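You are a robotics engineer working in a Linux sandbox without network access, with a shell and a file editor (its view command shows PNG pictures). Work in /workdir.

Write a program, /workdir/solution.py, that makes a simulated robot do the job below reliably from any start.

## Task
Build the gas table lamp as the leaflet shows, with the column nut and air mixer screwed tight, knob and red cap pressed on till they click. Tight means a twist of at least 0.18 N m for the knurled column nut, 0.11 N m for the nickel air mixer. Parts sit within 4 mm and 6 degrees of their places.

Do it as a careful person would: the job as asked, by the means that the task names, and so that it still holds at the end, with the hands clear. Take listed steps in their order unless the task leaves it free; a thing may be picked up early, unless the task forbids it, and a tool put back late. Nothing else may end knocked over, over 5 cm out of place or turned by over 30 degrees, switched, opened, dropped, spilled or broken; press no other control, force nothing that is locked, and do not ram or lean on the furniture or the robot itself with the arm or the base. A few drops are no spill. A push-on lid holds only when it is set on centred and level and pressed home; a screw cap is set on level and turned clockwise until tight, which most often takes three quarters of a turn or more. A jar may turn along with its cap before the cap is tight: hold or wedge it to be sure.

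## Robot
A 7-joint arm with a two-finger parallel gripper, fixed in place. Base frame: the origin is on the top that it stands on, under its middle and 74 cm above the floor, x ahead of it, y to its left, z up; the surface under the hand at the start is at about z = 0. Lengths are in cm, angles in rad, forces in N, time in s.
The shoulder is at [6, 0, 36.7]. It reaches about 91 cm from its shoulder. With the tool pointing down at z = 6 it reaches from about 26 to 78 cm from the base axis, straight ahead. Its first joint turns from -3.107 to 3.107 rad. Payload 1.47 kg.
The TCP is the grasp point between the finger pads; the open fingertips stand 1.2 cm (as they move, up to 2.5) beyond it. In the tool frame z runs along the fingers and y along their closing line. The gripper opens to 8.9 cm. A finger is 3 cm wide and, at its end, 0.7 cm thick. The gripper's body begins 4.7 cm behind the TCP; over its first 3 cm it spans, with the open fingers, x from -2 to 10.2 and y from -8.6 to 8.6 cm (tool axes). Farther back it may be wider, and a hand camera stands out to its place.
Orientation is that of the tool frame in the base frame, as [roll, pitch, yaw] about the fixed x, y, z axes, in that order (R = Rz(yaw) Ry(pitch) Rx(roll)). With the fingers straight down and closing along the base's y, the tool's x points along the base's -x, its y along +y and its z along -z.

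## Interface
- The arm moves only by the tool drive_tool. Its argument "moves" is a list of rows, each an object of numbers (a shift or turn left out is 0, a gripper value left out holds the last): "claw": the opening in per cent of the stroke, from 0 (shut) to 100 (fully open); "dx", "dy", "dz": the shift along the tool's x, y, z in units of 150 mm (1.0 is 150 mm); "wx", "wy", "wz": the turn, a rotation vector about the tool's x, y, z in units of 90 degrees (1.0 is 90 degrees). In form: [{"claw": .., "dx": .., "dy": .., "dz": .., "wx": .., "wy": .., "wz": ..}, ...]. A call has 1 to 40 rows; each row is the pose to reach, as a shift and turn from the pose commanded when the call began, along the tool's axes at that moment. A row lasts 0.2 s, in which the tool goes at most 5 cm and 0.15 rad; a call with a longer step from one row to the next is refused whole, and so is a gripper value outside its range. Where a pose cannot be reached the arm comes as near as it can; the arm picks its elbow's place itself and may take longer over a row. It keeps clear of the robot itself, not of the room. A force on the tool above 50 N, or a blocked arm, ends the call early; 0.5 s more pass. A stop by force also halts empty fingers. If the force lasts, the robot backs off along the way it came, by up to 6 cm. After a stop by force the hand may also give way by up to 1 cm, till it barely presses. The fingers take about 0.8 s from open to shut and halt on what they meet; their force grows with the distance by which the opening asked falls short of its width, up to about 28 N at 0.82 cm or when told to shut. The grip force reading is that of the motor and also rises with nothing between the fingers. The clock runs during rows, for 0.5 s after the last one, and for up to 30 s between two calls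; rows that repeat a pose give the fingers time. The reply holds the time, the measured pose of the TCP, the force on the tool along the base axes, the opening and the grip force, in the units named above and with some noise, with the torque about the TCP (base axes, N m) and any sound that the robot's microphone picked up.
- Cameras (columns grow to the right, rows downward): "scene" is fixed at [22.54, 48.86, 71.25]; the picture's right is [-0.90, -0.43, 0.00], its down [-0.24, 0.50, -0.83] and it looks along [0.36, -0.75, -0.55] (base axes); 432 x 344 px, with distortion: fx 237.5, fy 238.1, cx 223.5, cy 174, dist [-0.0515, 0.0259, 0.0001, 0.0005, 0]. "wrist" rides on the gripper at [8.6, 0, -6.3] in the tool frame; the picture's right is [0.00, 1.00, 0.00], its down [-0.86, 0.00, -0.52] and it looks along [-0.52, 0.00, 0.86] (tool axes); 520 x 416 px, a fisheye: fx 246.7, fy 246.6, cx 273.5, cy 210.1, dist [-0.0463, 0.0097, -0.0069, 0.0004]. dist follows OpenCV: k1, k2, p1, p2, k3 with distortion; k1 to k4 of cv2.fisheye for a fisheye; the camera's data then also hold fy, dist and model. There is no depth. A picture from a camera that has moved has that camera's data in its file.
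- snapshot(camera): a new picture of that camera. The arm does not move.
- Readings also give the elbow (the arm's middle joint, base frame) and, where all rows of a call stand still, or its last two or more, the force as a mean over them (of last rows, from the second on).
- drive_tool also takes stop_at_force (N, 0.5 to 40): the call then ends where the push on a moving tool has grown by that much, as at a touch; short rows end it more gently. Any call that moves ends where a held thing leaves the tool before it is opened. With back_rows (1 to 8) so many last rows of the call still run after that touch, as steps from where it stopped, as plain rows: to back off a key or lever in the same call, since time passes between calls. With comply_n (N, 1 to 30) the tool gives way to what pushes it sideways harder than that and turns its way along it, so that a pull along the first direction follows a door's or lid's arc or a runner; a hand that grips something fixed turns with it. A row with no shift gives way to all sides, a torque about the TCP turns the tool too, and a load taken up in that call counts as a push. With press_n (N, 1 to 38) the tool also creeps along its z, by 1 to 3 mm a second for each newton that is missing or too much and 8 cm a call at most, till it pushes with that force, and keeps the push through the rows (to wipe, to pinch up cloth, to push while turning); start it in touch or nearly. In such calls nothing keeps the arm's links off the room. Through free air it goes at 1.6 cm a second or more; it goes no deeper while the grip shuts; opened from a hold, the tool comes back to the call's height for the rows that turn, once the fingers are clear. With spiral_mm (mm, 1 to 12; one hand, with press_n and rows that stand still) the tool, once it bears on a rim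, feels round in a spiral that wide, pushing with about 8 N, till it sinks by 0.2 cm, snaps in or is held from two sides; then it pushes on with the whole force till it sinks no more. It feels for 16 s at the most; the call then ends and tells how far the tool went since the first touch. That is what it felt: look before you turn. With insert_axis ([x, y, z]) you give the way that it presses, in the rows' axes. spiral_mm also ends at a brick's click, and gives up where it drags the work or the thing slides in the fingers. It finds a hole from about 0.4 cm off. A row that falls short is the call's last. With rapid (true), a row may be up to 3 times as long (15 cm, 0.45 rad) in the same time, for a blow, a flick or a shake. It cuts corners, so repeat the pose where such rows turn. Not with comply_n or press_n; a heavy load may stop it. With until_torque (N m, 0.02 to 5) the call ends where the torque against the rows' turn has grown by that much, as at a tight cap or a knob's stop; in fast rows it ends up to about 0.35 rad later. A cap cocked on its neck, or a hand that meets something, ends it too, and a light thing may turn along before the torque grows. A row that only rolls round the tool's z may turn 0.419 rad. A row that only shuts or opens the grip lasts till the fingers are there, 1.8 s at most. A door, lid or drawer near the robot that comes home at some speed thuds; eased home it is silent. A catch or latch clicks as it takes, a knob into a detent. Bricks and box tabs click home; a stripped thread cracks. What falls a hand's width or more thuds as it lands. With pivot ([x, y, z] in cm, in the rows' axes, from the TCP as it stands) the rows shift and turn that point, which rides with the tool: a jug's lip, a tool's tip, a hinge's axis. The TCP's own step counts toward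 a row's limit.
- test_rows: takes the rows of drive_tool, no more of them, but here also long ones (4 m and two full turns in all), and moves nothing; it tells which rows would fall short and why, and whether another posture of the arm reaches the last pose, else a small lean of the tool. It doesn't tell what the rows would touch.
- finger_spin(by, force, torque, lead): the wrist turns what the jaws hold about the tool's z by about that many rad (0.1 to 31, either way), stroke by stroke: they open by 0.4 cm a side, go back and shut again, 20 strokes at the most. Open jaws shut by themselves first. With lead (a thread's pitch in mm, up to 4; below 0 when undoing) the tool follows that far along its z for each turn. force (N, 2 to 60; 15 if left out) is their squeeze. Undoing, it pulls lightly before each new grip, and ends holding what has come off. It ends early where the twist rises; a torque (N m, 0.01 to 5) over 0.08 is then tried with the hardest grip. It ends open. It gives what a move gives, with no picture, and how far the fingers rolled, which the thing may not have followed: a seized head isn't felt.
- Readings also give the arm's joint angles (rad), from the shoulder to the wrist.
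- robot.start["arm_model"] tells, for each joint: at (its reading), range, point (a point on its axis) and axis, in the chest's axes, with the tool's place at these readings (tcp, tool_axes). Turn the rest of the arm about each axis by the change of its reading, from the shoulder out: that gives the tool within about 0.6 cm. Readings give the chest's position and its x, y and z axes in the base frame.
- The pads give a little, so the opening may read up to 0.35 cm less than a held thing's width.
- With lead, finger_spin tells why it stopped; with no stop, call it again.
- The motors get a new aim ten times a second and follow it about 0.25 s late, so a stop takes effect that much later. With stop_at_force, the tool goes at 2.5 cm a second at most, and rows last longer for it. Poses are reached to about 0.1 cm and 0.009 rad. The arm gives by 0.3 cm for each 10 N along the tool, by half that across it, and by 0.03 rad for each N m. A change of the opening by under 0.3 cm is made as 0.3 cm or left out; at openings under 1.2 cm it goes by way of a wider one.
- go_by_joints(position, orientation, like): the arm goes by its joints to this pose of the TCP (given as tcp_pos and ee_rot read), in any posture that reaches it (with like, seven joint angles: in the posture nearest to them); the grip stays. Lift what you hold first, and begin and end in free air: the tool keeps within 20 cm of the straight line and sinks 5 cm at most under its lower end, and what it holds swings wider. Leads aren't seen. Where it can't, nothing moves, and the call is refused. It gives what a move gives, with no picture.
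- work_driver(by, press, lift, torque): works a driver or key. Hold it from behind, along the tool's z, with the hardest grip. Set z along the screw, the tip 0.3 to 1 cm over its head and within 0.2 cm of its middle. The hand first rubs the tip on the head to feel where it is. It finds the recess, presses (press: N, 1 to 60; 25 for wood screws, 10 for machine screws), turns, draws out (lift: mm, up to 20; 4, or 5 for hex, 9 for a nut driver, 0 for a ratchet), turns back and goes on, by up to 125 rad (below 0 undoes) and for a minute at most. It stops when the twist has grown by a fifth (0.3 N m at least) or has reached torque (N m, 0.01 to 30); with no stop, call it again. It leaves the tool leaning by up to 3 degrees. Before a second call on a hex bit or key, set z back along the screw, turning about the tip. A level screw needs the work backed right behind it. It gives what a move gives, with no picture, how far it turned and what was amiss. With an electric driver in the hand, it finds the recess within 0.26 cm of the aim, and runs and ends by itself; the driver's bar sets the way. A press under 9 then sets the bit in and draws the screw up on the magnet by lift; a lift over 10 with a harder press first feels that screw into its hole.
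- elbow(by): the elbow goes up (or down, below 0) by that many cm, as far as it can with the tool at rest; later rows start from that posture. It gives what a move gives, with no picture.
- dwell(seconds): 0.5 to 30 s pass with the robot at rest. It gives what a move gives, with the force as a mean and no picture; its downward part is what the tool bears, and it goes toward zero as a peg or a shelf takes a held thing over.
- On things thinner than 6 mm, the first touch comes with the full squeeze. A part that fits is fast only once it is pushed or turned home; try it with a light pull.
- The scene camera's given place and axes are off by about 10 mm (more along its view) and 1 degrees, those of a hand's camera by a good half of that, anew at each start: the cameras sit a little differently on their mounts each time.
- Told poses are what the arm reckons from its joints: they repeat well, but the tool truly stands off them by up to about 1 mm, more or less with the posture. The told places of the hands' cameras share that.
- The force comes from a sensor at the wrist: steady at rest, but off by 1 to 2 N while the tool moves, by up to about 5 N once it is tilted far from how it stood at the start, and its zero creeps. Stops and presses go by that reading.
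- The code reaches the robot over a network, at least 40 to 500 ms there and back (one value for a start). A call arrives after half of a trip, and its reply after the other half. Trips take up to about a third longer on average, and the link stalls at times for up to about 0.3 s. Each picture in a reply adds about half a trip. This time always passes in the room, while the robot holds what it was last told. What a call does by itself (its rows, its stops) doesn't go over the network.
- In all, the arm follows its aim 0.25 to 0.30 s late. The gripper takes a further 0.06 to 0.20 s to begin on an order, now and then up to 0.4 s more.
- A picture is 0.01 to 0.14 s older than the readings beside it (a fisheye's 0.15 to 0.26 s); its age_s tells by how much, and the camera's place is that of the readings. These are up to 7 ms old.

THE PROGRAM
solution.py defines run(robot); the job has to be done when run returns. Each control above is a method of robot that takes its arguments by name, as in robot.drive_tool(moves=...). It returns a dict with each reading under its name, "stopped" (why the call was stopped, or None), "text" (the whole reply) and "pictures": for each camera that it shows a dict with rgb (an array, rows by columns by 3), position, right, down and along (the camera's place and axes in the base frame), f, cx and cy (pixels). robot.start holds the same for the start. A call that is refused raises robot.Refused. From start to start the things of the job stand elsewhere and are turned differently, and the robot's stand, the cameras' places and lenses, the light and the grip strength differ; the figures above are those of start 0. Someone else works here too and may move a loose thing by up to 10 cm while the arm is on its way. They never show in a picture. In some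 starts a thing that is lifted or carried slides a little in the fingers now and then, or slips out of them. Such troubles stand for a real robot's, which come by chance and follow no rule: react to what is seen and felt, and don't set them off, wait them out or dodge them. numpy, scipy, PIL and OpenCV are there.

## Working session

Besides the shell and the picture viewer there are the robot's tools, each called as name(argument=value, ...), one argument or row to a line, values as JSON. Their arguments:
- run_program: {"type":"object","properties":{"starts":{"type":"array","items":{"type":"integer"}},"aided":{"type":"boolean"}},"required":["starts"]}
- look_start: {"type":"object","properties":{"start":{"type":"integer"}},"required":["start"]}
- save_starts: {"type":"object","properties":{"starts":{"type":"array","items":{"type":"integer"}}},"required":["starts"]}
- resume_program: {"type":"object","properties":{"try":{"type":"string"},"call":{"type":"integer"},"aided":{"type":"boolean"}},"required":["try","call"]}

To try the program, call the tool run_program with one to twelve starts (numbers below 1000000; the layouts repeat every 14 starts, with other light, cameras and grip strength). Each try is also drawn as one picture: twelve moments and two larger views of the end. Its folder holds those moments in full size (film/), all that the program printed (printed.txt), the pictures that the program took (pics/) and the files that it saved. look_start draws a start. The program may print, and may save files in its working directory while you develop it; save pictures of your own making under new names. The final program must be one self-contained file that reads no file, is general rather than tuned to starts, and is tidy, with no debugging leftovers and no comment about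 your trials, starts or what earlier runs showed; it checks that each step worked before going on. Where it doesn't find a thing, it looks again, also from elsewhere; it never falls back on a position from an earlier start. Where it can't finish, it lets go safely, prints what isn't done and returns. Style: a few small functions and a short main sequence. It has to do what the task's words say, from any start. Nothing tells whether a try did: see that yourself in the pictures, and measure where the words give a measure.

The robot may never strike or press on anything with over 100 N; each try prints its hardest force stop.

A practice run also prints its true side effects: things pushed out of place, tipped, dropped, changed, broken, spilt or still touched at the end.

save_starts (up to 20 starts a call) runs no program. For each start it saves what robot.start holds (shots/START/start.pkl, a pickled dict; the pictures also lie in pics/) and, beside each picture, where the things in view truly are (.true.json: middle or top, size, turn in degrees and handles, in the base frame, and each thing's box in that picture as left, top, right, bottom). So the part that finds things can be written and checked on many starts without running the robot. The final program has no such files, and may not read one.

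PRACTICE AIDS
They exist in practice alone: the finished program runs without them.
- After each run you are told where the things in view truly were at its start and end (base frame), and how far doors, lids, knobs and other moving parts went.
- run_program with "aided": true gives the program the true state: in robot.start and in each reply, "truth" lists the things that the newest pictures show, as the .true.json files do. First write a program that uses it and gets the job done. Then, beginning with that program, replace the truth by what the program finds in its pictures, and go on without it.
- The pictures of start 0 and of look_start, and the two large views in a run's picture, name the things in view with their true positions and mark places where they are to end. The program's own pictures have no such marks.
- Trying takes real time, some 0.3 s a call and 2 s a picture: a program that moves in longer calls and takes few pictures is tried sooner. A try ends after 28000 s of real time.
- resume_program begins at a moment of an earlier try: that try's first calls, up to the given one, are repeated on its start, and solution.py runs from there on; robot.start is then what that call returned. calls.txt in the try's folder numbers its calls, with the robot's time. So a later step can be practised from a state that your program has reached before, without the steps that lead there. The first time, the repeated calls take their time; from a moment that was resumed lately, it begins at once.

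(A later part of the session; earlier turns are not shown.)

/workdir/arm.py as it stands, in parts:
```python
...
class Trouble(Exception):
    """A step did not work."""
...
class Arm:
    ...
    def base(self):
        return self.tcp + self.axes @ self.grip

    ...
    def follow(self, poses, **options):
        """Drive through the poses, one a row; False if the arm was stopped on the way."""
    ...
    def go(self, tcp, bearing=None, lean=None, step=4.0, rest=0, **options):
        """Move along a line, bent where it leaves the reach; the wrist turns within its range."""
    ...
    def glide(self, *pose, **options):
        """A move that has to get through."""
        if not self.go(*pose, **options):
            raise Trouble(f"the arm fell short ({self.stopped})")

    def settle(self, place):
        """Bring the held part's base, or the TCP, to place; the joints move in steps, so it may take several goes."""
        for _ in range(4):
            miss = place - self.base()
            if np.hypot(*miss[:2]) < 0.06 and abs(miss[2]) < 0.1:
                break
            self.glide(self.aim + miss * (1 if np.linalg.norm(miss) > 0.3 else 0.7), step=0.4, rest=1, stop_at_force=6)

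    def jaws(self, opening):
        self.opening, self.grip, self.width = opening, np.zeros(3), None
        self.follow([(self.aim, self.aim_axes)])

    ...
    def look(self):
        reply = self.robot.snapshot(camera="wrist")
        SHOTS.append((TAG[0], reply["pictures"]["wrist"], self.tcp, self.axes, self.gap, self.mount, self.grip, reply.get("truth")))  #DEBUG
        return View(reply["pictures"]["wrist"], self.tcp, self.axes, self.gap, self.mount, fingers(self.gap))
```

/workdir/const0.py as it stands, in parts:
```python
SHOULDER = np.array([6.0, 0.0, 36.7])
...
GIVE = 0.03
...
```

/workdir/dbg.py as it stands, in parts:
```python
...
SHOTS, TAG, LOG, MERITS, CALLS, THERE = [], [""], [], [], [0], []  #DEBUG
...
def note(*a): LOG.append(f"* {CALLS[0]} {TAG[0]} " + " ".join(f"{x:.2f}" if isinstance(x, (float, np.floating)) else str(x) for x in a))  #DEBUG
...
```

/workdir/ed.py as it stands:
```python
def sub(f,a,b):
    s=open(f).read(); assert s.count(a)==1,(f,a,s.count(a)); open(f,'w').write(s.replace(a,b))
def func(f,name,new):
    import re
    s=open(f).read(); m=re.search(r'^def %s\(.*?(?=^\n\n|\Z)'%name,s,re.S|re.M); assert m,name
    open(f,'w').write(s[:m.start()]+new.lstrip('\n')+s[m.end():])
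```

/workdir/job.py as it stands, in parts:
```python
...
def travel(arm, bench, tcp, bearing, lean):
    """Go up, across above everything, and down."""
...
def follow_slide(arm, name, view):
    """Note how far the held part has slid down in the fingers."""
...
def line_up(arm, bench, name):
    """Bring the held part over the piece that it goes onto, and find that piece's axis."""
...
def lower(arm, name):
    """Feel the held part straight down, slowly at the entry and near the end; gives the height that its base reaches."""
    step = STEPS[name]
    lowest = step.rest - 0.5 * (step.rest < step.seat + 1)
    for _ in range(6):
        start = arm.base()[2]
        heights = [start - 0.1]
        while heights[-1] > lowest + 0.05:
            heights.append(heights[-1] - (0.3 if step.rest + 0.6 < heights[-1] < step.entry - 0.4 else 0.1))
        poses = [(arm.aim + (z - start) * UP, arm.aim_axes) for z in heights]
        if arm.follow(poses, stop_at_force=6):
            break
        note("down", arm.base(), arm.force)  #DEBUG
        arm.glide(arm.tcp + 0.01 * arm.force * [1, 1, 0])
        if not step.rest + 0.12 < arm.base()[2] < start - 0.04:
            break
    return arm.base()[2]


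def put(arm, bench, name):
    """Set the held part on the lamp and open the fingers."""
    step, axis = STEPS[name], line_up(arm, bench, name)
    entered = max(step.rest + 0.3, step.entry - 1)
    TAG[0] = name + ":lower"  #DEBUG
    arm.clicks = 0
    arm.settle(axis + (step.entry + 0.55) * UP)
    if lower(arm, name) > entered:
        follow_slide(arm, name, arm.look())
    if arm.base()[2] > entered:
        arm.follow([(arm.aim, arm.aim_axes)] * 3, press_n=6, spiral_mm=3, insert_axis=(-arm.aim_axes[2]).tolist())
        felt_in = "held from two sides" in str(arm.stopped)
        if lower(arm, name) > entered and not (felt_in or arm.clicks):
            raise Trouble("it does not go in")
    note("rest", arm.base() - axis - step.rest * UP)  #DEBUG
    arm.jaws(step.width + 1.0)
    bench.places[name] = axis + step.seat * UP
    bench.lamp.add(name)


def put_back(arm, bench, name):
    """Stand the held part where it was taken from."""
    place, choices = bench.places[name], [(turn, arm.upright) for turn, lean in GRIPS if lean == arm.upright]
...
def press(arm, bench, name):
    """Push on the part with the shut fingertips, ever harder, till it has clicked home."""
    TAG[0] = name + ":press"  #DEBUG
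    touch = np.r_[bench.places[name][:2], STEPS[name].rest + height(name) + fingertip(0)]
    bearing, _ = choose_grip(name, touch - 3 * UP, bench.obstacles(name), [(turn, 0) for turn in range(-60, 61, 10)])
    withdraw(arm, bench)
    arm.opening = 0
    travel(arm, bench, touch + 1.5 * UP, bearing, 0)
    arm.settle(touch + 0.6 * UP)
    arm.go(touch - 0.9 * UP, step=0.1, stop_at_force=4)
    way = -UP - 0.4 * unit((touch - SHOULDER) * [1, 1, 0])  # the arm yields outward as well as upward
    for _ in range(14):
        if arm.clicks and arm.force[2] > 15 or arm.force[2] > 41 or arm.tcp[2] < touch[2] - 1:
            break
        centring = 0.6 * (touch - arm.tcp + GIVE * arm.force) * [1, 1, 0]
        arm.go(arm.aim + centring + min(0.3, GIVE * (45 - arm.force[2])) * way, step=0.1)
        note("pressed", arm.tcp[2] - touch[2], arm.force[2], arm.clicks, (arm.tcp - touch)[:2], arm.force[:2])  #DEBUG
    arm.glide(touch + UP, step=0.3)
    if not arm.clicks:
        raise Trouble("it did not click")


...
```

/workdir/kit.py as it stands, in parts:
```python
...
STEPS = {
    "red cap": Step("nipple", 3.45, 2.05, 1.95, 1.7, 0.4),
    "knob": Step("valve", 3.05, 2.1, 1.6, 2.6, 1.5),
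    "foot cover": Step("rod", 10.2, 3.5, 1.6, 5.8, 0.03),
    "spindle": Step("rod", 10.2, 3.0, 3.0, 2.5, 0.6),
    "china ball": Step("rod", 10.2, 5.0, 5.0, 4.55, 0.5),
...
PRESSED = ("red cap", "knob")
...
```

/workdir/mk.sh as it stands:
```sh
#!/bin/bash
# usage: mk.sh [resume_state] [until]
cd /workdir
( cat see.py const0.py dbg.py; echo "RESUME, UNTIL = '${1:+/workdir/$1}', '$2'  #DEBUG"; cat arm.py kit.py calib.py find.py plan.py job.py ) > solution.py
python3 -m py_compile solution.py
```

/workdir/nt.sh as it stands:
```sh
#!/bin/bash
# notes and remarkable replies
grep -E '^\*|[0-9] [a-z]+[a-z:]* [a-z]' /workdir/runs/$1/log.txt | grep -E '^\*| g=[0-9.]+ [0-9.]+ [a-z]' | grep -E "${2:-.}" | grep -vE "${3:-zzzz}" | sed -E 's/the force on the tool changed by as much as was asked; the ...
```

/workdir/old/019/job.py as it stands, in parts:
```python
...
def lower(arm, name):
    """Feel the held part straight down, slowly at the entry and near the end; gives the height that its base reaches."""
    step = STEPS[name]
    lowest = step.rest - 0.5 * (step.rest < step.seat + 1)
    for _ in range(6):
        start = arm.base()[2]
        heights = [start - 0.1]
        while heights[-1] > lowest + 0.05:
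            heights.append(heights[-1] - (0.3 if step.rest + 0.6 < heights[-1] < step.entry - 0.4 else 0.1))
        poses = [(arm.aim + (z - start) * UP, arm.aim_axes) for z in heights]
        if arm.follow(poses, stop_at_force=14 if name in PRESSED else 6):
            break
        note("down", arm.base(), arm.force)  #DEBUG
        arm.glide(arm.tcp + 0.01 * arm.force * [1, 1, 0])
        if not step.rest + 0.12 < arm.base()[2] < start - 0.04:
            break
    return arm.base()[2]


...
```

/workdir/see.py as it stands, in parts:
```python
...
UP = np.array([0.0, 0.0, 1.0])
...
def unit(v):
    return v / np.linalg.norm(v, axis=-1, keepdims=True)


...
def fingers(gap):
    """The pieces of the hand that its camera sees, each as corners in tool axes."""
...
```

run_program(
  starts=[22,28,7,31],
  aided=true,
)

```text
start 22: the program ran to its end; ended at 249 s after 119 calls; force stops 1, the hardest at 50 N; side effects: none; picture: runs/020_start22/film.png
truly, at the start (base frame, cm): table lamp foot middle [34.0, -38.9, 5.1], turned -101.0 degrees; brass foot cover middle [21.3, -22.8, 1.6], turned -85.0 degrees; bronze spindle middle [21.3, -54.0, 1.9], turned -90.0 degrees; blue china ball middle [35.4, -61.2, 2.4], turned -90.0 degrees; copper collar middle [21.3, -60.6, 1.4], turned -90.0 degrees; air shutter ring middle [28.3, -60.6, 1.7], turned -90.0 degrees; blued mixing tube middle [42.3, -73.8, 3.3], turned -90.0 degrees; pierced gallery middle [31.3, -22.0, 1.8], turned -85.0 degrees; bronze burner head middle [28.3, -67.2, 1.9], turned -90.0 degrees; white lamp mantle middle [35.3, -73.8, 3.4], turned -90.0 degrees; shade carrier middle [22.5, -8.4, 1.5], turned -85.0 degrees; glass chimney middle [43.0, -62.6, 5.9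], turned -90.0 degrees; green glass shade middle [37.6, -7.1, 4.3], turned -85.0 degrees; nickel shade crown middle [41.2, -21.1, 1.5], turned -85.0 degrees; copper smoke cowl middle [38.8, -54.0, 2.5], turned -90.0 degrees; knurled column nut middle [21.3, -67.2, 2.2], turned -90.0 degrees
truly, at the end (base frame, cm): table lamp foot middle [33.8, -38.9, 5.1], turned -102.0 degrees; brass foot cover middle [21.3, -22.8, 1.6], turned -85.0 degrees; bronze spindle middle [21.3, -54.0, 1.9], turned -90.0 degrees; blue china ball middle [35.4, -61.2, 2.4], turned -90.0 degrees; copper collar middle [21.3, -60.6, 1.4], turned -90.0 degrees; air shutter ring middle [28.3, -60.6, 1.7], turned -90.0 degrees; blued mixing tube middle [42.3, -73.8, 3.3], turned -90.0 degrees; pierced gallery middle [31.3, -22.0, 1.8], turned -85.0 degrees; bronze burner head middle [28.3, -67.2, 1.9], turned -90.0 degrees; white lamp mantle middle [35.3, -73.8, 3.4], turned -90.0 degrees; shade carrier middle [22.5, -8.4, 1.5], turned -85.0 degrees; glass chimney middle [43.0, -62.6, 5.9], turned -90.0 degrees; green glass shade middle [37.6, -7.1, 4.3], turned -85.0 degrees; nickel shade crown middle [41.2, -21.1, 1.5], turned -85.0 degrees; copper smoke cowl middle [38.8, -54.0, 2.5], turned -90.0 degrees; knurled column nut middle [21.3, -67.2, 2.2], turned -90.0 degrees

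start 28: the program ran to its end; ended at 506 s after 265 calls; force stops 0; side effects: none; picture: runs/020_start28/film.png
truly, at the start (base frame, cm): table lamp foot middle [33.2, -40.5, 5.1], turned -91.0 degrees; brass foot cover middle [19.0, -22.6, 1.6], turned -97.0 degrees; bronze spindle middle [19.2, -53.7, 1.9], turned -90.0 degrees; blue china ball middle [33.3, -61.0, 2.4], turned -90.0 degrees; copper collar middle [19.2, -60.3, 1.4], turned -90.0 degrees; air shutter ring middle [26.2, -60.3, 1.7], turned -90.0 degrees; blued mixing tube middle [40.1, -73.6, 3.3], turned -90.0 degrees; pierced gallery middle [29.0, -23.7, 1.8], turned -97.0 degrees; bronze burner head middle [26.2, -66.9, 1.9], turned -90.0 degrees; white lamp mantle middle [33.1, -73.6, 3.4], turned -90.0 degrees; shade carrier middle [23.1, -8.6, 1.5], turned -97.0 degrees; glass chimney middle [40.9, -62.4, 5.9], turned -90.0 degrees; green glass shade middle [38.2, -10.4, 4.3], turned -97.0 degrees; nickel shade crown middle [38.9, -24.9, 1.5], turned -97.0 degrees; copper smoke cowl middle [36.7, -53.8, 2.5], turned -90.0 degrees; knurled column nut middle [19.2, -66.9, 2.2], turned -90.0 degrees
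truly, at the end (base frame, cm): table lamp foot middle [33.2, -41.3, 5.1], turned -92.0 degrees; brass foot cover middle [19.0, -22.6, 1.6], turned -97.0 degrees; bronze spindle middle [19.2, -53.7, 1.9], turned -90.0 degrees; blue china ball middle [33.3, -61.0, 2.4], turned -90.0 degrees; copper collar middle [19.2, -60.3, 1.4], turned -90.0 degrees; air shutter ring middle [26.2, -60.3, 1.7], turned -90.0 degrees; pierced gallery middle [29.0, -23.7, 1.8], turned -97.0 degrees; bronze burner head middle [26.2, -66.9, 1.9], turned -90.0 degrees; shade carrier middle [23.1, -8.6, 1.5], turned -97.0 degrees; glass chimney middle [40.9, -62.4, 5.9], turned -90.0 degrees; green glass shade middle [38.2, -10.4, 4.3], turned -97.0 degrees; nickel shade crown middle [38.9, -24.9, 1.5], turned -97.0 degrees; copper smoke cowl middle [36.7, -53.8, 2.5], turned -90.0 degrees; knurled column nut middle [19.2, -66.9, 2.2], turned -90.0 degrees; nickel air mixer middle [26.2, -53.7, 2.3], turned -90.0 degrees; black gas knob middle [45.2, -48.0, 1.3], turned 14.0 degrees
knob: it does not go in
knob: it did not click
knob: the fingers missed it
knob: the fingers missed it
knob: the fingers missed it
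knob: the fingers missed it
Stopped: the knob could not be fitted. Not done: knob, foot cover, spindle, china ball, collar, column nut, air mixer, shutter ring, mixing tube, gallery, burner head, mantle, shade carrier, chimney, shade, shade crown, smoke cowl.

start 7: the program ran to its end; ended at 221 s after 115 calls; force stops 0; side effects: none; picture: runs/020_start7/film.png
truly, at the start (base frame, cm): table lamp foot middle [34.3, -39.3, 5.1], turned -84.0 degrees; brass foot cover middle [20.5, -21.6, 1.6], turned -90.0 degrees; bronze spindle middle [21.3, -54.0, 1.9], turned -90.0 degrees; blue china ball middle [35.4, -61.2, 2.4], turned -90.0 degrees; copper collar middle [21.3, -60.6, 1.4], turned -90.0 degrees; air shutter ring middle [28.3, -60.6, 1.7], turned -90.0 degrees; blued mixing tube middle [42.3, -73.8, 3.3], turned -90.0 degrees; pierced gallery middle [30.5, -21.6, 1.8], turned -90.0 degrees; bronze burner head middle [28.3, -67.2, 1.9], turned -90.0 degrees; white lamp mantle middle [35.3, -73.8, 3.4], turned -90.0 degrees; shade carrier middle [23.0, -7.3, 1.5], turned -90.0 degrees; glass chimney middle [43.0, -62.6, 5.9], turned -90.0 degrees; green glass shade middle [38.2, -7.4, 4.3], turned -90.0 degrees; nickel shade crown middle [40.5, -21.7, 1.5], turned -90.0 degrees; copper smoke cowl middle [38.8, -54.0, 2.5], turned -90.0 degrees; knurled column nut middle [21.3, -67.2, 2.2], turned -90.0 degrees
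truly, at the end (base frame, cm): table lamp foot middle [34.3, -39.3, 5.1], turned -84.0 degrees; brass foot cover middle [20.5, -21.6, 1.6], turned -90.0 degrees; bronze spindle middle [21.3, -54.0, 1.9], turned -90.0 degrees; blue china ball middle [35.4, -61.2, 2.4], turned -90.0 degrees; copper collar middle [21.3, -60.6, 1.4], turned -90.0 degrees; air shutter ring middle [28.3, -60.6, 1.7], turned -90.0 degrees; blued mixing tube middle [42.3, -73.8, 3.3], turned -90.0 degrees; pierced gallery middle [30.5, -21.6, 1.8], turned -90.0 degrees; bronze burner head middle [28.3, -67.2, 1.9], turned -90.0 degrees; white lamp mantle middle [35.3, -73.8, 3.4], turned -90.0 degrees; shade carrier middle [23.0, -7.3, 1.5], turned -90.0 degrees; glass chimney middle [43.0, -62.6, 5.9], turned -90.0 degrees; green glass shade middle [38.2, -7.4, 4.3], turned -90.0 degrees; nickel shade crown middle [40.5, -21.7, 1.5], turned -90.0 degrees; copper smoke cowl middle [38.8, -54.0, 2.5], turned -90.0 degrees; knurled column nut middle [21.3, -67.2, 2.2], turned -90.0 degrees

start 31: the program ran to its end; ended at 217 s after 110 calls; force stops 0; side effects: none; picture: runs/020_start31/film.png
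truly, at the start (base frame, cm): table lamp foot middle [34.4, -38.5, 5.1], turned -82.0 degrees; brass foot cover middle [19.8, -21.5, 1.6], turned -93.0 degrees; bronze spindle middle [20.5, -53.1, 1.9], turned -93.0 degrees; blue china ball middle [34.1, -61.1, 2.4], turned -93.0 degrees; copper collar middle [20.1, -59.7, 1.4], turned -93.0 degrees; air shutter ring middle [27.1, -60.1, 1.7], turned -93.0 degrees; blued mixing tube middle [40.4, -74.0, 3.3], turned -93.0 degrees; pierced gallery middle [29.8, -22.1, 1.8], turned -93.0 degrees; bronze burner head middle [26.7, -66.7, 1.9], turned -93.0 degrees; white lamp mantle middle [33.4, -73.7, 3.4], turned -93.0 degrees; shade carrier middle [23.0, -7.4, 1.5], turned -93.0 degrees; glass chimney middle [41.7, -62.9, 5.9], turned -93.0 degrees; green glass shade middle [38.2, -8.3, 4.3], turned -93.0 degrees; nickel shade crown middle [39.8, -22.7, 1.5], turned -93.0 degrees; copper smoke cowl middle [37.9, -54.1, 2.5], turned -93.0 degrees; knurled column nut middle [19.7, -66.3, 2.2], turned -93.0 degrees
truly, at the end (base frame, cm): table lamp foot middle [34.3, -38.6, 5.1], turned -83.0 degrees; brass foot cover middle [19.8, -21.5, 1.6], turned -93.0 degrees; bronze spindle middle [20.5, -53.1, 1.9], turned -93.0 degrees; blue china ball middle [34.1, -61.1, 2.4], turned -93.0 degrees; copper collar middle [20.1, -59.7, 1.4], turned -93.0 degrees; air shutter ring middle [27.1, -60.1, 1.7], turned -93.0 degrees; pierced gallery middle [29.8, -22.1, 1.8], turned -93.0 degrees; bronze burner head middle [26.7, -66.7, 1.9], turned -93.0 degrees; white lamp mantle middle [33.4, -73.7, 3.4], turned -93.0 degrees; shade carrier middle [23.0, -7.4, 1.5], turned -93.0 degrees; glass chimney middle [41.7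, -62.9, 5.9], turned -93.0 degrees; green glass shade middle [38.2, -8.3, 4.3], turned -93.0 degrees; nickel shade crown middle [39.8, -22.7, 1.5], turned -93.0 degrees; copper smoke cowl middle [37.9, -54.1, 2.5], turned -93.0 degrees; knurled column nut middle [19.7, -66.3, 2.2], turned -93.0 degrees; nickel air mixer middle [27.5, -53.5, 2.3], turned -93.0 degrees
```

```bash
cd /workdir; python3 sm.py 020 | tr -d "'" | grep -v == | cut -c1-600; for r in runs/020*; do ./nt.sh ${r#runs/} 'knob:press pressed|down|rest|heard' zzz 120 | sed -E 's/^[* ]*[0-9]+ //; s/red cap/c/; s/knob/k/; s/:(press|lower)//; s/ pressed//; s/0\././g' | tr '\n' ';' | cut -c1-900; echo; done
```

```text
   knob rest [-0.03, -0.42, 0.48]; SPIRAL 92 knob:lower t=204.7
   spin [] press [18.1, 21.2]
   92 knob TROUBLE it does not go in; 100 knob lamp [ 33.28 -39.06 0. ] [ 33.2 -39.08 0. ] 0.52; knob rest [0.2, -0.57, 0.39]; 123 knob TROUBLE it did not click; 132 knob lamp [ 33.2 -39.08 0. ] [ 33.15 -39.04 0. ] 0.55; knob seat [-0.16, 0.33, 0.0, -0.1, 2.7, 90.0]; 145 knob search [(knob,  ([ 33.05, -45.14, 0.9 ]), None)] [(chimney, 1.14), (air mixer, 1.14), (shade crown, 1.06), (shade carrier, 1.06), (collar,; 158 knob search [(knob,  ([ 33.05, -45.14, 0.9 ]), None)] [(chimney, 1.14), (air mixer, 1.14), (shade crown, 1.06), (shade carrier, 1.06), (collar,; 165 knob doubt 0.28; 179 knob sear
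   spin [] press [12.0, 0]
   knob rest [-0.15, -0.2, 0.47]; knob seat [-0.03, 0.53, 0.0]; SPIRAL 85 knob:lower t=179.3
   spin [] press [18.7, 24.0]
   knob rest [0.17, -0.31, 0.48]; SPIRAL 91 knob:lower t=185.4
   spin [] press [25.1, 21.2]
c down [35.2 -32.46 2.09] [.8 .6 .3];c rest [. -.01 .04];c g=.0 21.7 heard: snap;k down [33.19 -43.73 2.61] [1.7 -.9 2.1];k down [33.18 -43.75 2.58] [.7 .4 2.6];k down [33.07 -44.05 2.56] [.4 1. 2.5];k rest [-.03 -.42 .48];k .58 6.50 0 [-.09 .18] [-.5 1.8];k .47 1.70 0 [-.08 .21] [-1.6 3.5];k .13 1.40 0 [-.13 .34] [-1.7 3.6];k .07 14.80 0 [-.13 .3 ] [-1.8 5.7];k -.02 21.20 0 [-.09 .31] [-2.9 8.7];k g=.0 22.0 heard: snap | stopped in row 4: the force on the tool passed its limit at 50 N (the readings ;k -.42 2.20 1 [-.2 .4] [-.6 1.4];k -.42 8.50 1 [-.13 .31] [-2.8 5. ];k -.42 15.20 1 [-.13 .3 ] [-4.3 7.7];

c down [33.45 -33.89 3.11] [-.4 .5 .5];c down [33.44 -33.9 3.11] [-.1 .3 .2];c down [33.39 -33.9 2.11] [-.2 .3 1.2];c rest [.02 -.02 .06];c g=.0 21.8 heard: snap;k down [33.18 -45.34 2.61] [.3 -.6 1.5];k down [33.21 -45.46 2.64] [. .3 1.8];k down [33.27 -45.69 2.55] [.4 1.3 3. ];k down [32.98 -45.31 2.92] [-.2 -.1 .4];k down [33.02 -45.33 2.9 ] [.2 -.4 .3];k down [33.15 -45.78 2.47] [-.3 .2 2.7];k rest [.2 -.57 .39];k -1.15 -.30 0 [-.04 .09] [-.3 . ];

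c down [33.6 -32. 2.06] [-.1 .2 .5];c rest [.01 -.01 .01];c g=.0 21.9 heard: snap;k down [35.19 -43.3 2.62] [.5 -1.3 1.8];k down [35.23 -43.34 2.6 ] [.1 -.1 2.4];k down [35. -43.44 2.57] [-.3 .1 2. ];k rest [-.15 -.2 .47];k .56 5.10 0 [-.02 -.01] [-.1 -.9];k .47 8.00 0 [-.05 -.03] [-.1 -.6];k .14 7.60 0 [-.06 -.03] [.4 -1.7];k .12 12.90 0 [-.03 -.02] [-.9 -.8];k .08 15.70 0 [-.08 -.03] [-1.3 -.4];k -.02 2.70 0 [-.11 -.02] [-2. -.1];k -.06 24.00 0 [-.09 . ] [-2.5 -.1];k g=.0 22.1 heard: snap;k -.43 22.60 1 [-.16 -.04] [-1.6 -2.8];

c down [33.71 -32.7 3.08] [-.4 .7 -.2];c down [33.72 -32.73 2.12] [-.4 .6 . ];c rest [.02 -.01 .07];c g=.0 22.5 heard: snap;k down [34.91 -44.2 2.59] [.5 -1.9 1.5];k down [34.95 -44.25 2.6 ] [. .5 2.1];k down [35.06 -44.37 2.49] [-.8 .5 2.8];k rest [.17 -.31 .48];k .55 4.70 0 [-.03 .06] [-.4 1.7];k .46 9.60 0 [-.03 .08] [-1.1 2.8];k .13 9.40 0 [-.04 .15] [.2 2. ];k .10 12.70 0 [-.03 .16] [-.7 2.4];k -.01 18.00 0 [-.05 .11] [-1. 4.4];k -.05 21.20 0 [-.04 .12] [-1.6 4.8];k g=.0 22.7 heard: snap;k -.47 18.80 1 [-.04 .17] [-.2 2.6];
```

```bash
cd /workdir && python3 - <<'E'
from ed import *
sub('job.py','''        if arm.follow(poses, stop_at_force=6):''','''        if arm.follow(poses, stop_at_force=14 if name in PRESSED else 6):''')
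func('job.py','put','''
def put(arm, bench, name):
    """Set the held part on the lamp and open the fingers."""
    step, axis = STEPS[name], line_up(arm, bench, name)
    entered, felt_in = step.entry - np.clip(0.4 * (step.entry - step.rest), 0.35, 1), False
    TAG[0] = name + ":lower"  #DEBUG
    arm.clicks = 0
    arm.settle(axis + (step.entry + 0.55) * UP)
    if lower(arm, name) > entered:
        follow_slide(arm, name, arm.look())
    if name in PRESSED:
        arm.glide(arm.tcp + (axis - arm.base()) * [1, 1, 0], rest=1)
    elif arm.base()[2] > entered:
        arm.follow([(arm.aim, arm.aim_axes)] * 3, press_n=6, spiral_mm=3, insert_axis=(-arm.aim_axes[2]).tolist())
        felt_in = "held from two sides" in str(arm.stopped)
    if arm.base()[2] > step.rest + 0.3 and lower(arm, name) > entered and not (felt_in or arm.clicks):
        raise Trouble("it does not go in")
    note("rest", arm.base() - axis - step.rest * UP)  #DEBUG
    arm.jaws(step.width + 1.0)
    bench.places[name] = axis + step.seat * UP
    bench.lamp.add(name)
''')
sub('job.py','''    travel(arm, bench, touch + 1.5 * UP, bearing, 0)
    arm.settle(touch + 0.6 * UP)
''','''    travel(arm, bench, touch + 2 * UP, bearing, 0)
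    arm.settle(touch + 1.1 * UP)
''')
sub('job.py','''    way = -UP - 0.4 * unit((touch - SHOULDER) * [1, 1, 0])  # the arm yields outward as well as upward
''','')
sub('job.py','''        centring = 0.6 * (touch - arm.tcp + GIVE * arm.force) * [1, 1, 0]
        arm.go(arm.aim + centring + min(0.3, GIVE * (45 - arm.force[2])) * way, step=0.1)
''','''        centring = (touch - arm.tcp + GIVE * arm.force) * [1, 1, 0]  # a push also bends the arm sideways
        arm.go(arm.aim + centring - min(0.25, GIVE * (45 - arm.force[2])) * UP, step=0.1)
''')
sub('job.py','for _ in range(14):','for _ in range(16):')
sub('job.py','arm.glide(touch + UP, step=0.3)','arm.glide(touch + 1.1 * UP, step=0.3)')
E
./mk.sh
```

```text
(no output)
```

run_program(
  starts=[28,29,34,35,36,37,38,39,40,41],
  aided=true,
)

```text
start 28: the program ran to its end; ended at 413 s after 229 calls; force stops 0; side effects: none; picture: runs/021_start28/film.png
truly, at the start (base frame, cm): table lamp foot middle [33.2, -40.5, 5.1], turned -91.0 degrees; brass foot cover middle [19.0, -22.6, 1.6], turned -97.0 degrees; bronze spindle middle [19.2, -53.7, 1.9], turned -90.0 degrees; blue china ball middle [33.3, -61.0, 2.4], turned -90.0 degrees; copper collar middle [19.2, -60.3, 1.4], turned -90.0 degrees; air shutter ring middle [26.2, -60.3, 1.7], turned -90.0 degrees; blued mixing tube middle [40.1, -73.6, 3.3], turned -90.0 degrees; pierced gallery middle [29.0, -23.7, 1.8], turned -97.0 degrees; bronze burner head middle [26.2, -66.9, 1.9], turned -90.0 degrees; white lamp mantle middle [33.1, -73.6, 3.4], turned -90.0 degrees; shade carrier middle [23.1, -8.6, 1.5], turned -97.0 degrees; glass chimney middle [40.9, -62.4, 5.9], turned -90.0 degrees; green glass shade middle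 [38.2, -10.4, 4.3], turned -97.0 degrees; nickel shade crown middle [38.9, -24.9, 1.5], turned -97.0 degrees; copper smoke cowl middle [36.7, -53.8, 2.5], turned -90.0 degrees; knurled column nut middle [19.2, -66.9, 2.2], turned -90.0 degrees
truly, at the end (base frame, cm): table lamp foot middle [33.3, -41.7, 5.1], turned -91.0 degrees; brass foot cover middle [19.0, -22.6, 1.6], turned -97.0 degrees; bronze spindle middle [19.2, -53.7, 1.9], turned -90.0 degrees; blue china ball middle [33.3, -61.0, 2.4], turned -90.0 degrees; copper collar middle [19.2, -60.3, 1.4], turned -90.0 degrees; air shutter ring middle [26.2, -60.3, 1.7], turned -90.0 degrees; pierced gallery middle [29.0, -23.7, 1.8], turned -97.0 degrees; bronze burner head middle [26.2, -66.9, 1.9], turned -90.0 degrees; white lamp mantle middle [33.1, -73.6, 3.4], turned -90.0 degrees; shade carrier middle [23.1, -8.6, 1.5], turned -97.0 degrees; glass chimney middle [40.9, -62.4, 5.9], turned -90.0 degrees; green glass shade middle [38.2, -10.4, 4.3], turned -97.0 degrees; nickel shade crown middle [38.9, -24.9, 1.5], turned -97.0 degrees; copper smoke cowl middle [36.7, -53.8, 2.5], turned -90.0 degrees; knurled column nut middle [19.2, -66.9, 2.2], turned -90.0 degrees; nickel air mixer middle [26.2, -53.7, 2.3], turned -90.0 degrees
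knob: the arm fell short (None)
knob: the fingers missed it
knob: the fingers missed it
knob: the fingers missed it
knob: the fingers missed it
knob: the fingers missed it
Stopped: the knob could not be fitted. Not done: knob, foot cover, spindle, china ball, collar, column nut, air mixer, shutter ring, mixing tube, gallery, burner head, mantle, shade carrier, chimney, shade, shade crown, smoke cowl.

start 29: the program ran to its end; ended at 1232 s after 545 calls; force stops 0; side effects: none; picture: runs/021_start29/film.png
truly, at the start (base frame, cm): table lamp foot middle [33.4, -39.5, 5.1], turned -97.0 degrees; brass foot cover middle [20.6, -21.7, 1.6], turned -90.0 degrees; bronze spindle middle [20.8, -54.7, 1.9], turned -89.0 degrees; blue china ball middle [35.1, -61.5, 2.4], turned -89.0 degrees; copper collar middle [21.0, -61.3, 1.4], turned -89.0 degrees; air shutter ring middle [28.0, -61.1, 1.7], turned -89.0 degrees; blued mixing tube middle [42.3, -74.0, 3.3], turned -89.0 degrees; pierced gallery middle [30.6, -21.8, 1.8], turned -90.0 degrees; bronze burner head middle [28.1, -67.7, 1.9], turned -89.0 degrees; white lamp mantle middle [35.3, -74.1, 3.4], turned -89.0 degrees; shade carrier middle [23.1, -7.4, 1.5], turned -90.0 degrees; glass chimney middle [42.7, -62.8, 5.9], turned -89.0 degrees; green glass shade middle [38.3, -7.5, 4.3], turned -90.0 degrees; nickel shade crown middle [40.6, -21.8, 1.5], turned -90.0 degrees; copper smoke cowl middle [38.3, -54.3, 2.5], turned -89.0 degrees; knurled column nut middle [21.1, -67.9, 2.2], turned -89.0 degrees
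truly, at the end (base frame, cm): table lamp foot middle [33.3, -39.5, 5.1], turned -96.0 degrees; white lamp mantle middle [33.5, -38.2, 19.1], turned -145.0 degrees; shade carrier middle [33.5, -38.1, 15.6], turned -101.0 degrees; glass chimney middle [33.5, -38.1, 20.1], turned -83.0 degrees; green glass shade middle [33.6, -38.1, 18.7], turned -132.0 degrees; nickel shade crown middle [33.6, -38.1, 21.8], turned -103.0 degrees; copper smoke cowl middle [33.6, -38.2, 25.9], turned -88.0 degrees; black gas knob middle [32.8, -44.3, 3.2], turned -79.0 degrees; gas table lamp leaflet middle [57.0, -39.0, 13.3], turned -90.0 degrees
collar: it slipped out of the fingers

start 34: the program ran to its end; ended at 1338 s after 591 calls; force stops 0; side effects: none; picture: runs/021_start34/film.png
truly, at the start (base frame, cm): table lamp foot middle [32.8, -38.2, 5.1], turned -92.0 degrees; brass foot cover middle [21.4, -21.4, 1.6], turned -89.0 degrees; bronze spindle middle [19.9, -53.4, 1.9], turned -87.0 degrees; blue china ball middle [34.4, -59.8, 2.4], turned -87.0 degrees; copper collar middle [20.3, -60.0, 1.4], turned -87.0 degrees; air shutter ring middle [27.3, -59.6, 1.7], turned -87.0 degrees; blued mixing tube middle [42.1, -72.0, 3.3], turned -87.0 degrees; pierced gallery middle [31.4, -21.2, 1.8], turned -89.0 degrees; bronze burner head middle [27.7, -66.2, 1.9], turned -87.0 degrees; white lamp mantle middle [35.1, -72.4, 3.4], turned -87.0 degrees; shade carrier middle [23.6, -7.1, 1.5], turned -89.0 degrees; glass chimney middle [42.1, -60.7, 5.9], turned -87.0 degrees; green glass shade middle [38.8, -6.8, 4.3], turned -89.0 degrees; nickel shade crown middle [41.4, -21.1, 1.5], turned -89.0 degrees; copper smoke cowl middle [37.4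, -52.4, 2.5], turned -87.0 degrees; knurled column nut middle [20.7, -66.6, 2.2], turned -87.0 degrees
truly, at the end (base frame, cm): table lamp foot middle [32.8, -38.2, 5.1], turned -91.0 degrees; brass foot cover middle [32.8, -36.8, 2.3], turned -87.0 degrees; white lamp mantle middle [32.9, -36.8, 19.1], turned -113.0 degrees; shade carrier middle [32.9, -36.7, 15.6], turned -101.0 degrees; glass chimney middle [32.9, -36.7, 20.1], turned -81.0 degrees; green glass shade middle [32.9, -36.7, 18.7], turned -132.0 degrees; nickel shade crown middle [32.9, -36.7, 21.8], turned -91.0 degrees; copper smoke cowl middle [32.9, -36.7, 25.9], turned -84.0 degrees; black gas knob middle [32.7, -42.9, 3.2], turned -56.0 degrees; gas table lamp leaflet middle [57.9, -40.8, 13.3], turned -90.0 degrees
china ball: it slipped out of the fingers
column nut: it slipped out of the fingers
shade: it slipped out of the fingers
shade crown: it slipped out of the fingers
shade crown: it slipped out of the fingers

start 35: the program ran to its end; ended at 1128 s after 521 calls; force stops 1, the hardest at 50 N; side effects: none; picture: runs/021_start35/film.png
truly, at the start (base frame, cm): table lamp foot middle [34.3, -39.3, 5.1], turned -84.0 degrees; brass foot cover middle [20.5, -21.6, 1.6], turned -90.0 degrees; bronze spindle middle [21.3, -54.0, 1.9], turned -90.0 degrees; blue china ball middle [35.4, -61.2, 2.4], turned -90.0 degrees; copper collar middle [21.3, -60.6, 1.4], turned -90.0 degrees; air shutter ring middle [28.3, -60.6, 1.7], turned -90.0 degrees; blued mixing tube middle [42.3, -73.8, 3.3], turned -90.0 degrees; pierced gallery middle [30.5, -21.6, 1.8], turned -90.0 degrees; bronze burner head middle [28.3, -67.2, 1.9], turned -90.0 degrees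; white lamp mantle middle [35.3, -73.8, 3.4], turned -90.0 degrees; shade carrier middle [23.0, -7.3, 1.5], turned -90.0 degrees; glass chimney middle [43.0, -62.6, 5.9], turned -90.0 degrees; green glass shade middle [38.2, -7.4, 4.3], turned -90.0 degrees; nickel shade crown middle [40.5, -21.7, 1.5], turned -90.0 degrees; copper smoke cowl middle [38.8, -54.0, 2.5], turned -90.0 degrees; knurled column nut middle [21.3, -67.2, 2.2], turned -90.0 degrees
truly, at the end (base frame, cm): table lamp foot middle [34.3, -39.3, 5.1], turned -84.0 degrees; brass foot cover middle [34.2, -37.9, 2.3], turned -88.0 degrees; blue china ball middle [34.2, -37.9, 6.5], turned 31.0 degrees; white lamp mantle middle [34.2, -38.0, 19.1], turned -162.0 degrees; shade carrier middle [34.2, -37.9, 15.6], turned -101.0 degrees; glass chimney middle [34.3, -37.9, 20.1], turned -84.0 degrees; green glass shade middle [34.3, -37.9, 18.7], turned -129.0 degrees; nickel shade crown middle [34.3, -37.9, 21.8], turned -74.0 degrees; copper smoke cowl middle [34.3, -37.9, 25.9], turned -88.0 degrees; black gas knob middle [34.8, -44.0, 3.2], turned -59.0 degrees; gas table lamp leaflet middle [57.8, -37.6, 13.3], turned -88.0 degrees
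smoke cowl: it slipped out of the fingers

start 36: the program ran to its end; ended at 1181 s after 501 calls; force stops 0; side effects: none; picture: runs/021_start36/film.png
truly, at the start (base frame, cm): table lamp foot middle [34.0, -38.9, 5.1], turned -101.0 degrees; brass foot cover middle [21.3, -22.8, 1.6], turned -85.0 degrees; bronze spindle middle [21.3, -54.0, 1.9], turned -90.0 degrees; blue china ball middle [35.4, -61.2, 2.4], turned -90.0 degrees; copper collar middle [21.3, -60.6, 1.4], turned -90.0 degrees; air shutter ring middle [28.3, -60.6, 1.7], turned -90.0 degrees; blued mixing tube middle [42.3, -73.8, 3.3], turned -90.0 degrees; pierced gallery middle [31.3, -22.0, 1.8], turned -85.0 degrees; bronze burner head middle [28.3, -67.2, 1.9], turned -90.0 degrees; white lamp mantle middle [35.3, -73.8, 3.4], turned -90.0 degrees; shade carrier middle [22.5, -8.4, 1.5], turned -85.0 degrees; glass chimney middle [43.0, -62.6, 5.9], turned -90.0 degrees; green glass shade middle [37.6, -7.1, 4.3], turned -85.0 degrees; nickel shade crown middle [41.2, -21.1, 1.5], turned -85.0 degrees; copper smoke cowl middle [38.8, -54.0, 2.5], turned -90.0 degrees; knurled column nut middle [21.3, -67.2, 2.2], turned -90.0 degrees
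truly, at the end (base frame, cm): table lamp foot middle [34.0, -38.9, 5.1], turned -101.0 degrees; white lamp mantle middle [34.3, -37.5, 19.1], turned -164.0 degrees; shade carrier middle [34.3, -37.5, 15.6], turned -101.0 degrees; glass chimney middle [34.3, -37.5, 20.1], turned -84.0 degrees; green glass shade middle [34.4, -37.5, 18.7], turned -125.0 degrees; nickel shade crown middle [34.4, -37.5, 21.8], turned -87.0 degrees; copper smoke cowl middle [34.4, -37.5, 25.9], turned -84.0 degrees; black gas knob middle [33.1, -43.6, 3.2], turned -60.0 degrees; gas table lamp leaflet middle [57.7, -40.8, 13.3], turned -90.0 degrees

start 37: the program ran to its end; ended at 855 s after 379 calls; force stops 0; side effects: none; picture: runs/021_start37/film.png
truly, at the start (base frame, cm): table lamp foot middle [25.8, -40.0, 5.1], turned -93.0 degrees; brass foot cover middle [16.8, -22.8, 1.6], turned -90.0 degrees; bronze spindle middle [16.3, -54.0, 1.9], turned -90.0 degrees; blue china ball middle [30.4, -61.2, 2.4], turned -90.0 degrees; copper collar middle [16.3, -60.6, 1.4], turned -90.0 degrees; air shutter ring middle [23.3, -60.6, 1.7], turned -90.0 degrees; blued mixing tube middle [37.3, -73.8, 3.3], turned -90.0 degrees; pierced gallery middle [26.8, -22.8, 1.8], turned -90.0 degrees; bronze burner head middle [23.3, -67.2, 1.9], turned -90.0 degrees; white lamp mantle middle [30.3, -73.8, 3.4], turned -90.0 degrees; shade carrier middle [19.2, -8.5, 1.5], turned -90.0 degrees; glass chimney middle [38.0, -62.6, 5.9], turned -90.0 degrees; green glass shade middle [34.4, -8.5, 4.3], turned -90.0 degrees; nickel shade crown middle [36.8, -22.8, 1.5], turned -90.0 degrees; copper smoke cowl middle [33.8, -54.0, 2.5], turned -90.0 degrees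; knurled column nut middle [16.3, -67.2, 2.2], turned -90.0 degrees
truly, at the end (base frame, cm): table lamp foot middle [25.8, -40.0, 5.1], turned -94.0 degrees; brass foot cover middle [16.8, -22.8, 1.6], turned -90.0 degrees; bronze spindle middle [16.3, -54.0, 1.9], turned -90.0 degrees; blue china ball middle [30.4, -61.2, 2.4], turned -90.0 degrees; copper collar middle [16.3, -60.6, 1.4], turned -90.0 degrees; air shutter ring middle [23.3, -60.6, 1.7], turned -90.0 degrees; blued mixing tube middle [37.3, -73.8, 3.3], turned -90.0 degrees; pierced gallery middle [26.8, -22.8, 1.8], turned -90.0 degrees; bronze burner head middle [23.3, -67.2, 1.9], turned -90.0 degrees; white lamp mantle middle [30.3, -73.8, 3.4], turned -90.0 degrees; shade carrier middle [19.2, -8.5, 1.5], turned -90.0 degrees; glass chimney middle [38.0, -62.6, 5.9], turned -90.0 degrees; green glass shade middle [34.4, -8.5, 4.3], turned -90.0 degrees; nickel shade crown middle [36.8, -22.8, 1.5], turned -90.0 degrees; copper smoke cowl middle [33.8, -54.0, 2.5], turned -90.0 degrees; knurled column nut middle [16.3, -67.2, 2.2], turned -90.0 degrees
knob: it did not click
knob: the fingers missed it
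knob: the fingers missed it
knob: it is not to be found
knob: it is not to be found
knob: it is not to be found
Stopped: the knob could not be fitted. Not done: knob, foot cover, spindle, china ball, collar, column nut, air mixer, shutter ring, mixing tube, gallery, burner head, mantle, shade carrier, chimney, shade, shade crown, smoke cowl.

start 38: the program ran to its end; ended at 1082 s after 495 calls; force stops 0; side effects: none; picture: runs/021_start38/film.png
truly, at the start (base frame, cm): table lamp foot middle [30.3, -39.2, 5.1], turned -88.0 degrees; brass foot cover middle [20.3, -22.1, 1.6], turned -91.0 degrees; bronze spindle middle [20.6, -54.0, 1.9], turned -92.0 degrees; blue china ball middle [34.5, -61.6, 2.4], turned -92.0 degrees; copper collar middle [20.4, -60.6, 1.4], turned -92.0 degrees; air shutter ring middle [27.4, -60.8, 1.7], turned -92.0 degrees; blued mixing tube middle [41.0, -74.4, 3.3], turned -92.0 degrees; pierced gallery middle [30.3, -22.4, 1.8], turned -91.0 degrees; bronze burner head middle [27.2, -67.4, 1.9], turned -92.0 degrees; white lamp mantle middle [34.0, -74.2, 3.4], turned -92.0 degrees; shade carrier middle [23.0, -7.9, 1.5], turned -91.0 degrees; glass chimney middle [42.1, -63.2, 5.9], turned -92.0 degrees; green glass shade middle [38.2, -8.2, 4.3], turned -91.0 degrees; nickel shade crown middle [40.3, -22.6, 1.5], turned -91.0 degrees; copper smoke cowl middle [38.1, -54.5, 2.5], turned -92.0 degrees; knurled column nut middle [20.2, -67.2, 2.2], turned -92.0 degrees
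truly, at the end (base frame, cm): table lamp foot middle [30.3, -39.2, 5.1], turned -88.0 degrees; brass foot cover middle [30.2, -37.8, 2.3], turned -91.0 degrees; blue china ball middle [30.3, -37.8, 6.5], turned 26.0 degrees; shade carrier middle [30.3, -37.8, 15.6], turned -114.0 degrees; glass chimney middle [30.3, -37.9, 20.1], turned -88.0 degrees; green glass shade middle [30.4, -37.8, 18.7], turned -135.0 degrees; nickel shade crown middle [30.4, -37.8, 21.8], turned -75.0 degrees; copper smoke cowl middle [30.4, -37.9, 25.9], turned -90.0 degrees; black gas knob middle [30.5, -44.0, 3.2], turned -73.0 degrees; gas table lamp leaflet middle [57.1, -37.9, 13.3], turned -90.0 degrees

start 39: the program ran to its end; ended at 1127 s after 518 calls; force stops 1, the hardest at 50 N; side effects: none; picture: runs/021_start39/film.png
truly, at the start (base frame, cm): table lamp foot middle [30.6, -38.4, 5.1], turned -87.0 degrees; brass foot cover middle [21.1, -21.5, 1.6], turned -90.0 degrees; bronze spindle middle [20.9, -54.5, 1.9], turned -92.0 degrees; blue china ball middle [34.8, -62.1, 2.4], turned -92.0 degrees; copper collar middle [20.7, -61.1, 1.4], turned -92.0 degrees; air shutter ring middle [27.7, -61.3, 1.7], turned -92.0 degrees; blued mixing tube middle [41.3, -74.9, 3.3], turned -92.0 degrees; pierced gallery middle [31.1, -21.4, 1.8], turned -90.0 degrees; bronze burner head middle [27.5, -67.9, 1.9], turned -92.0 degrees; white lamp mantle middle [34.3, -74.7, 3.4], turned -92.0 degrees; shade carrier middle [23.5, -7.2, 1.5], turned -90.0 degrees; glass chimney middle [42.3, -63.7, 5.9], turned -92.0 degrees; green glass shade middle [38.7, -7.1, 4.3], turned -90.0 degrees; nickel shade crown middle [41.1, -21.4, 1.5], turned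 -90.0 degrees; copper smoke cowl middle [38.4, -55.0, 2.5], turned -92.0 degrees; knurled column nut middle [20.5, -67.7, 2.2], turned -92.0 degrees
truly, at the end (base frame, cm): table lamp foot middle [30.6, -38.4, 5.1], turned -87.0 degrees; brass foot cover middle [30.5, -37.0, 2.3], turned -89.0 degrees; white lamp mantle middle [30.6, -37.0, 19.1], turned -149.0 degrees; shade carrier middle [30.6, -37.0, 15.6], turned -114.0 degrees; glass chimney middle [30.7, -37.0, 20.1], turned -88.0 degrees; green glass shade middle [30.7, -37.0, 18.7], turned -133.0 degrees; nickel shade crown middle [30.7, -37.0, 21.8], turned -94.0 degrees; copper smoke cowl middle [30.7, -37.0, 25.9], turned -89.0 degrees; black gas knob middle [30.8, -43.2, 3.2], turned -72.0 degrees; gas table lamp leaflet middle [57.3, -38.1, 13.3], turned -91.0 degrees

start 40: the program ran to its end; ended at 1073 s after 527 calls; force stops 1, the hardest at 50 N; side effects: none; picture: runs/021_start40/film.png
truly, at the start (base frame, cm): table lamp foot middle [32.4, -39.2, 5.1], turned -93.0 degrees; brass foot cover middle [20.7, -23.8, 1.6], turned -91.0 degrees; bronze spindle middle [21.3, -54.0, 1.9], turned -90.0 degrees; blue china ball middle [35.4, -61.2, 2.4], turned -90.0 degrees; copper collar middle [21.3, -60.6, 1.4], turned -90.0 degrees; air shutter ring middle [28.3, -60.6, 1.7], turned -90.0 degrees; blued mixing tube middle [42.3, -73.8, 3.3], turned -90.0 degrees; pierced gallery middle [30.7, -23.9, 1.8], turned -91.0 degrees; bronze burner head middle [28.3, -67.2, 1.9], turned -90.0 degrees; white lamp mantle middle [35.3, -73.8, 3.4], turned -90.0 degrees; shade carrier middle [23.3, -9.5, 1.5], turned -91.0 degrees; glass chimney middle [43.0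, -62.6, 5.9], turned -90.0 degrees; green glass shade middle [38.5, -9.7, 4.3], turned -91.0 degrees; nickel shade crown middle [40.7, -24.1, 1.5], turned -91.0 degrees; copper smoke cowl middle [38.8, -54.0, 2.5], turned -90.0 degrees; knurled column nut middle [21.3, -67.2, 2.2], turned -90.0 degrees
truly, at the end (base frame, cm): table lamp foot middle [32.4, -39.2, 5.1], turned -93.0 degrees; brass foot cover middle [32.5, -37.8, 2.3], turned -90.0 degrees; blue china ball middle [32.5, -37.8, 6.5], turned 29.0 degrees; white lamp mantle middle [32.5, -37.8, 19.1], turned -145.0 degrees; shade carrier middle [32.6, -37.7, 15.6], turned -128.0 degrees; glass chimney middle [32.6, -37.8, 20.1], turned -86.0 degrees; green glass shade middle [32.6, -37.8, 18.7], turned -129.0 degrees; nickel shade crown middle [32.6, -37.8, 21.8], turned -101.0 degrees; copper smoke cowl middle [32.6, -37.8, 25.9], turned -86.0 degrees; black gas knob middle [32.2, -44.0, 3.2], turned -61.0 degrees; gas table lamp leaflet middle [57.1, -40.3, 13.3], turned -90.0 degrees

start 41: the program ran to its end; ended at 1076 s after 507 calls; force stops 0; side effects: none; picture: runs/021_start41/film.png
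truly, at the start (base frame, cm): table lamp foot middle [29.7, -38.8, 5.1], turned -89.0 degrees; brass foot cover middle [20.8, -22.8, 1.6], turned -85.0 degrees; bronze spindle middle [21.3, -54.0, 1.9], turned -90.0 degrees; blue china ball middle [35.4, -61.2, 2.4], turned -90.0 degrees; copper collar middle [21.3, -60.6, 1.4], turned -90.0 degrees; air shutter ring middle [28.3, -60.6, 1.7], turned -90.0 degrees; blued mixing tube middle [42.3, -73.8, 3.3], turned -90.0 degrees; pierced gallery middle [30.8, -22.0, 1.8], turned -85.0 degrees; bronze burner head middle [28.3, -67.2, 1.9], turned -90.0 degrees; white lamp mantle middle [35.3, -73.8, 3.4], turned -90.0 degrees; shade carrier middle [22.0, -8.4, 1.5], turned -85.0 degrees; glass chimney middle [43.0, -62.6, 5.9], turned -90.0 degrees; green glass shade middle [37.2, -7.1, 4.3], turned -85.0 degrees; nickel shade crown middle [40.8, -21.2, 1.5], turned -85.0 degrees; copper smoke cowl middle [38.8, -54.0, 2.5], turned -90.0 degrees; knurled column nut middle [21.3, -67.2, 2.2], turned -90.0 degrees
truly, at the end (base frame, cm): table lamp foot middle [29.7, -38.8, 5.1], turned -90.0 degrees; brass foot cover middle [29.7, -37.4, 2.3], turned -92.0 degrees; bronze spindle middle [29.7, -37.4, 4.0], turned -73.0 degrees; blue china ball middle [29.7, -37.4, 6.5], turned 26.0 degrees; white lamp mantle middle [29.7, -37.4, 19.1], turned -142.0 degrees; shade carrier middle [29.7, -37.3, 15.6], turned -115.0 degrees; glass chimney middle [29.7, -37.3, 20.1], turned -88.0 degrees; green glass shade middle [29.7, -37.3, 18.7], turned -131.0 degrees; nickel shade crown middle [29.7, -37.3, 21.8], turned -101.0 degrees; copper smoke cowl middle [29.8, -37.3, 25.9], turned -89.0 degrees; black gas knob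 middle [29.8, -43.6, 3.2], turned -73.0 degrees; red test point cap middle [29.7, -32.2, 3.0], turned -70.0 degrees; gas table lamp leaflet middle [58.5, -38.2, 13.3], turned -90.0 degrees
```

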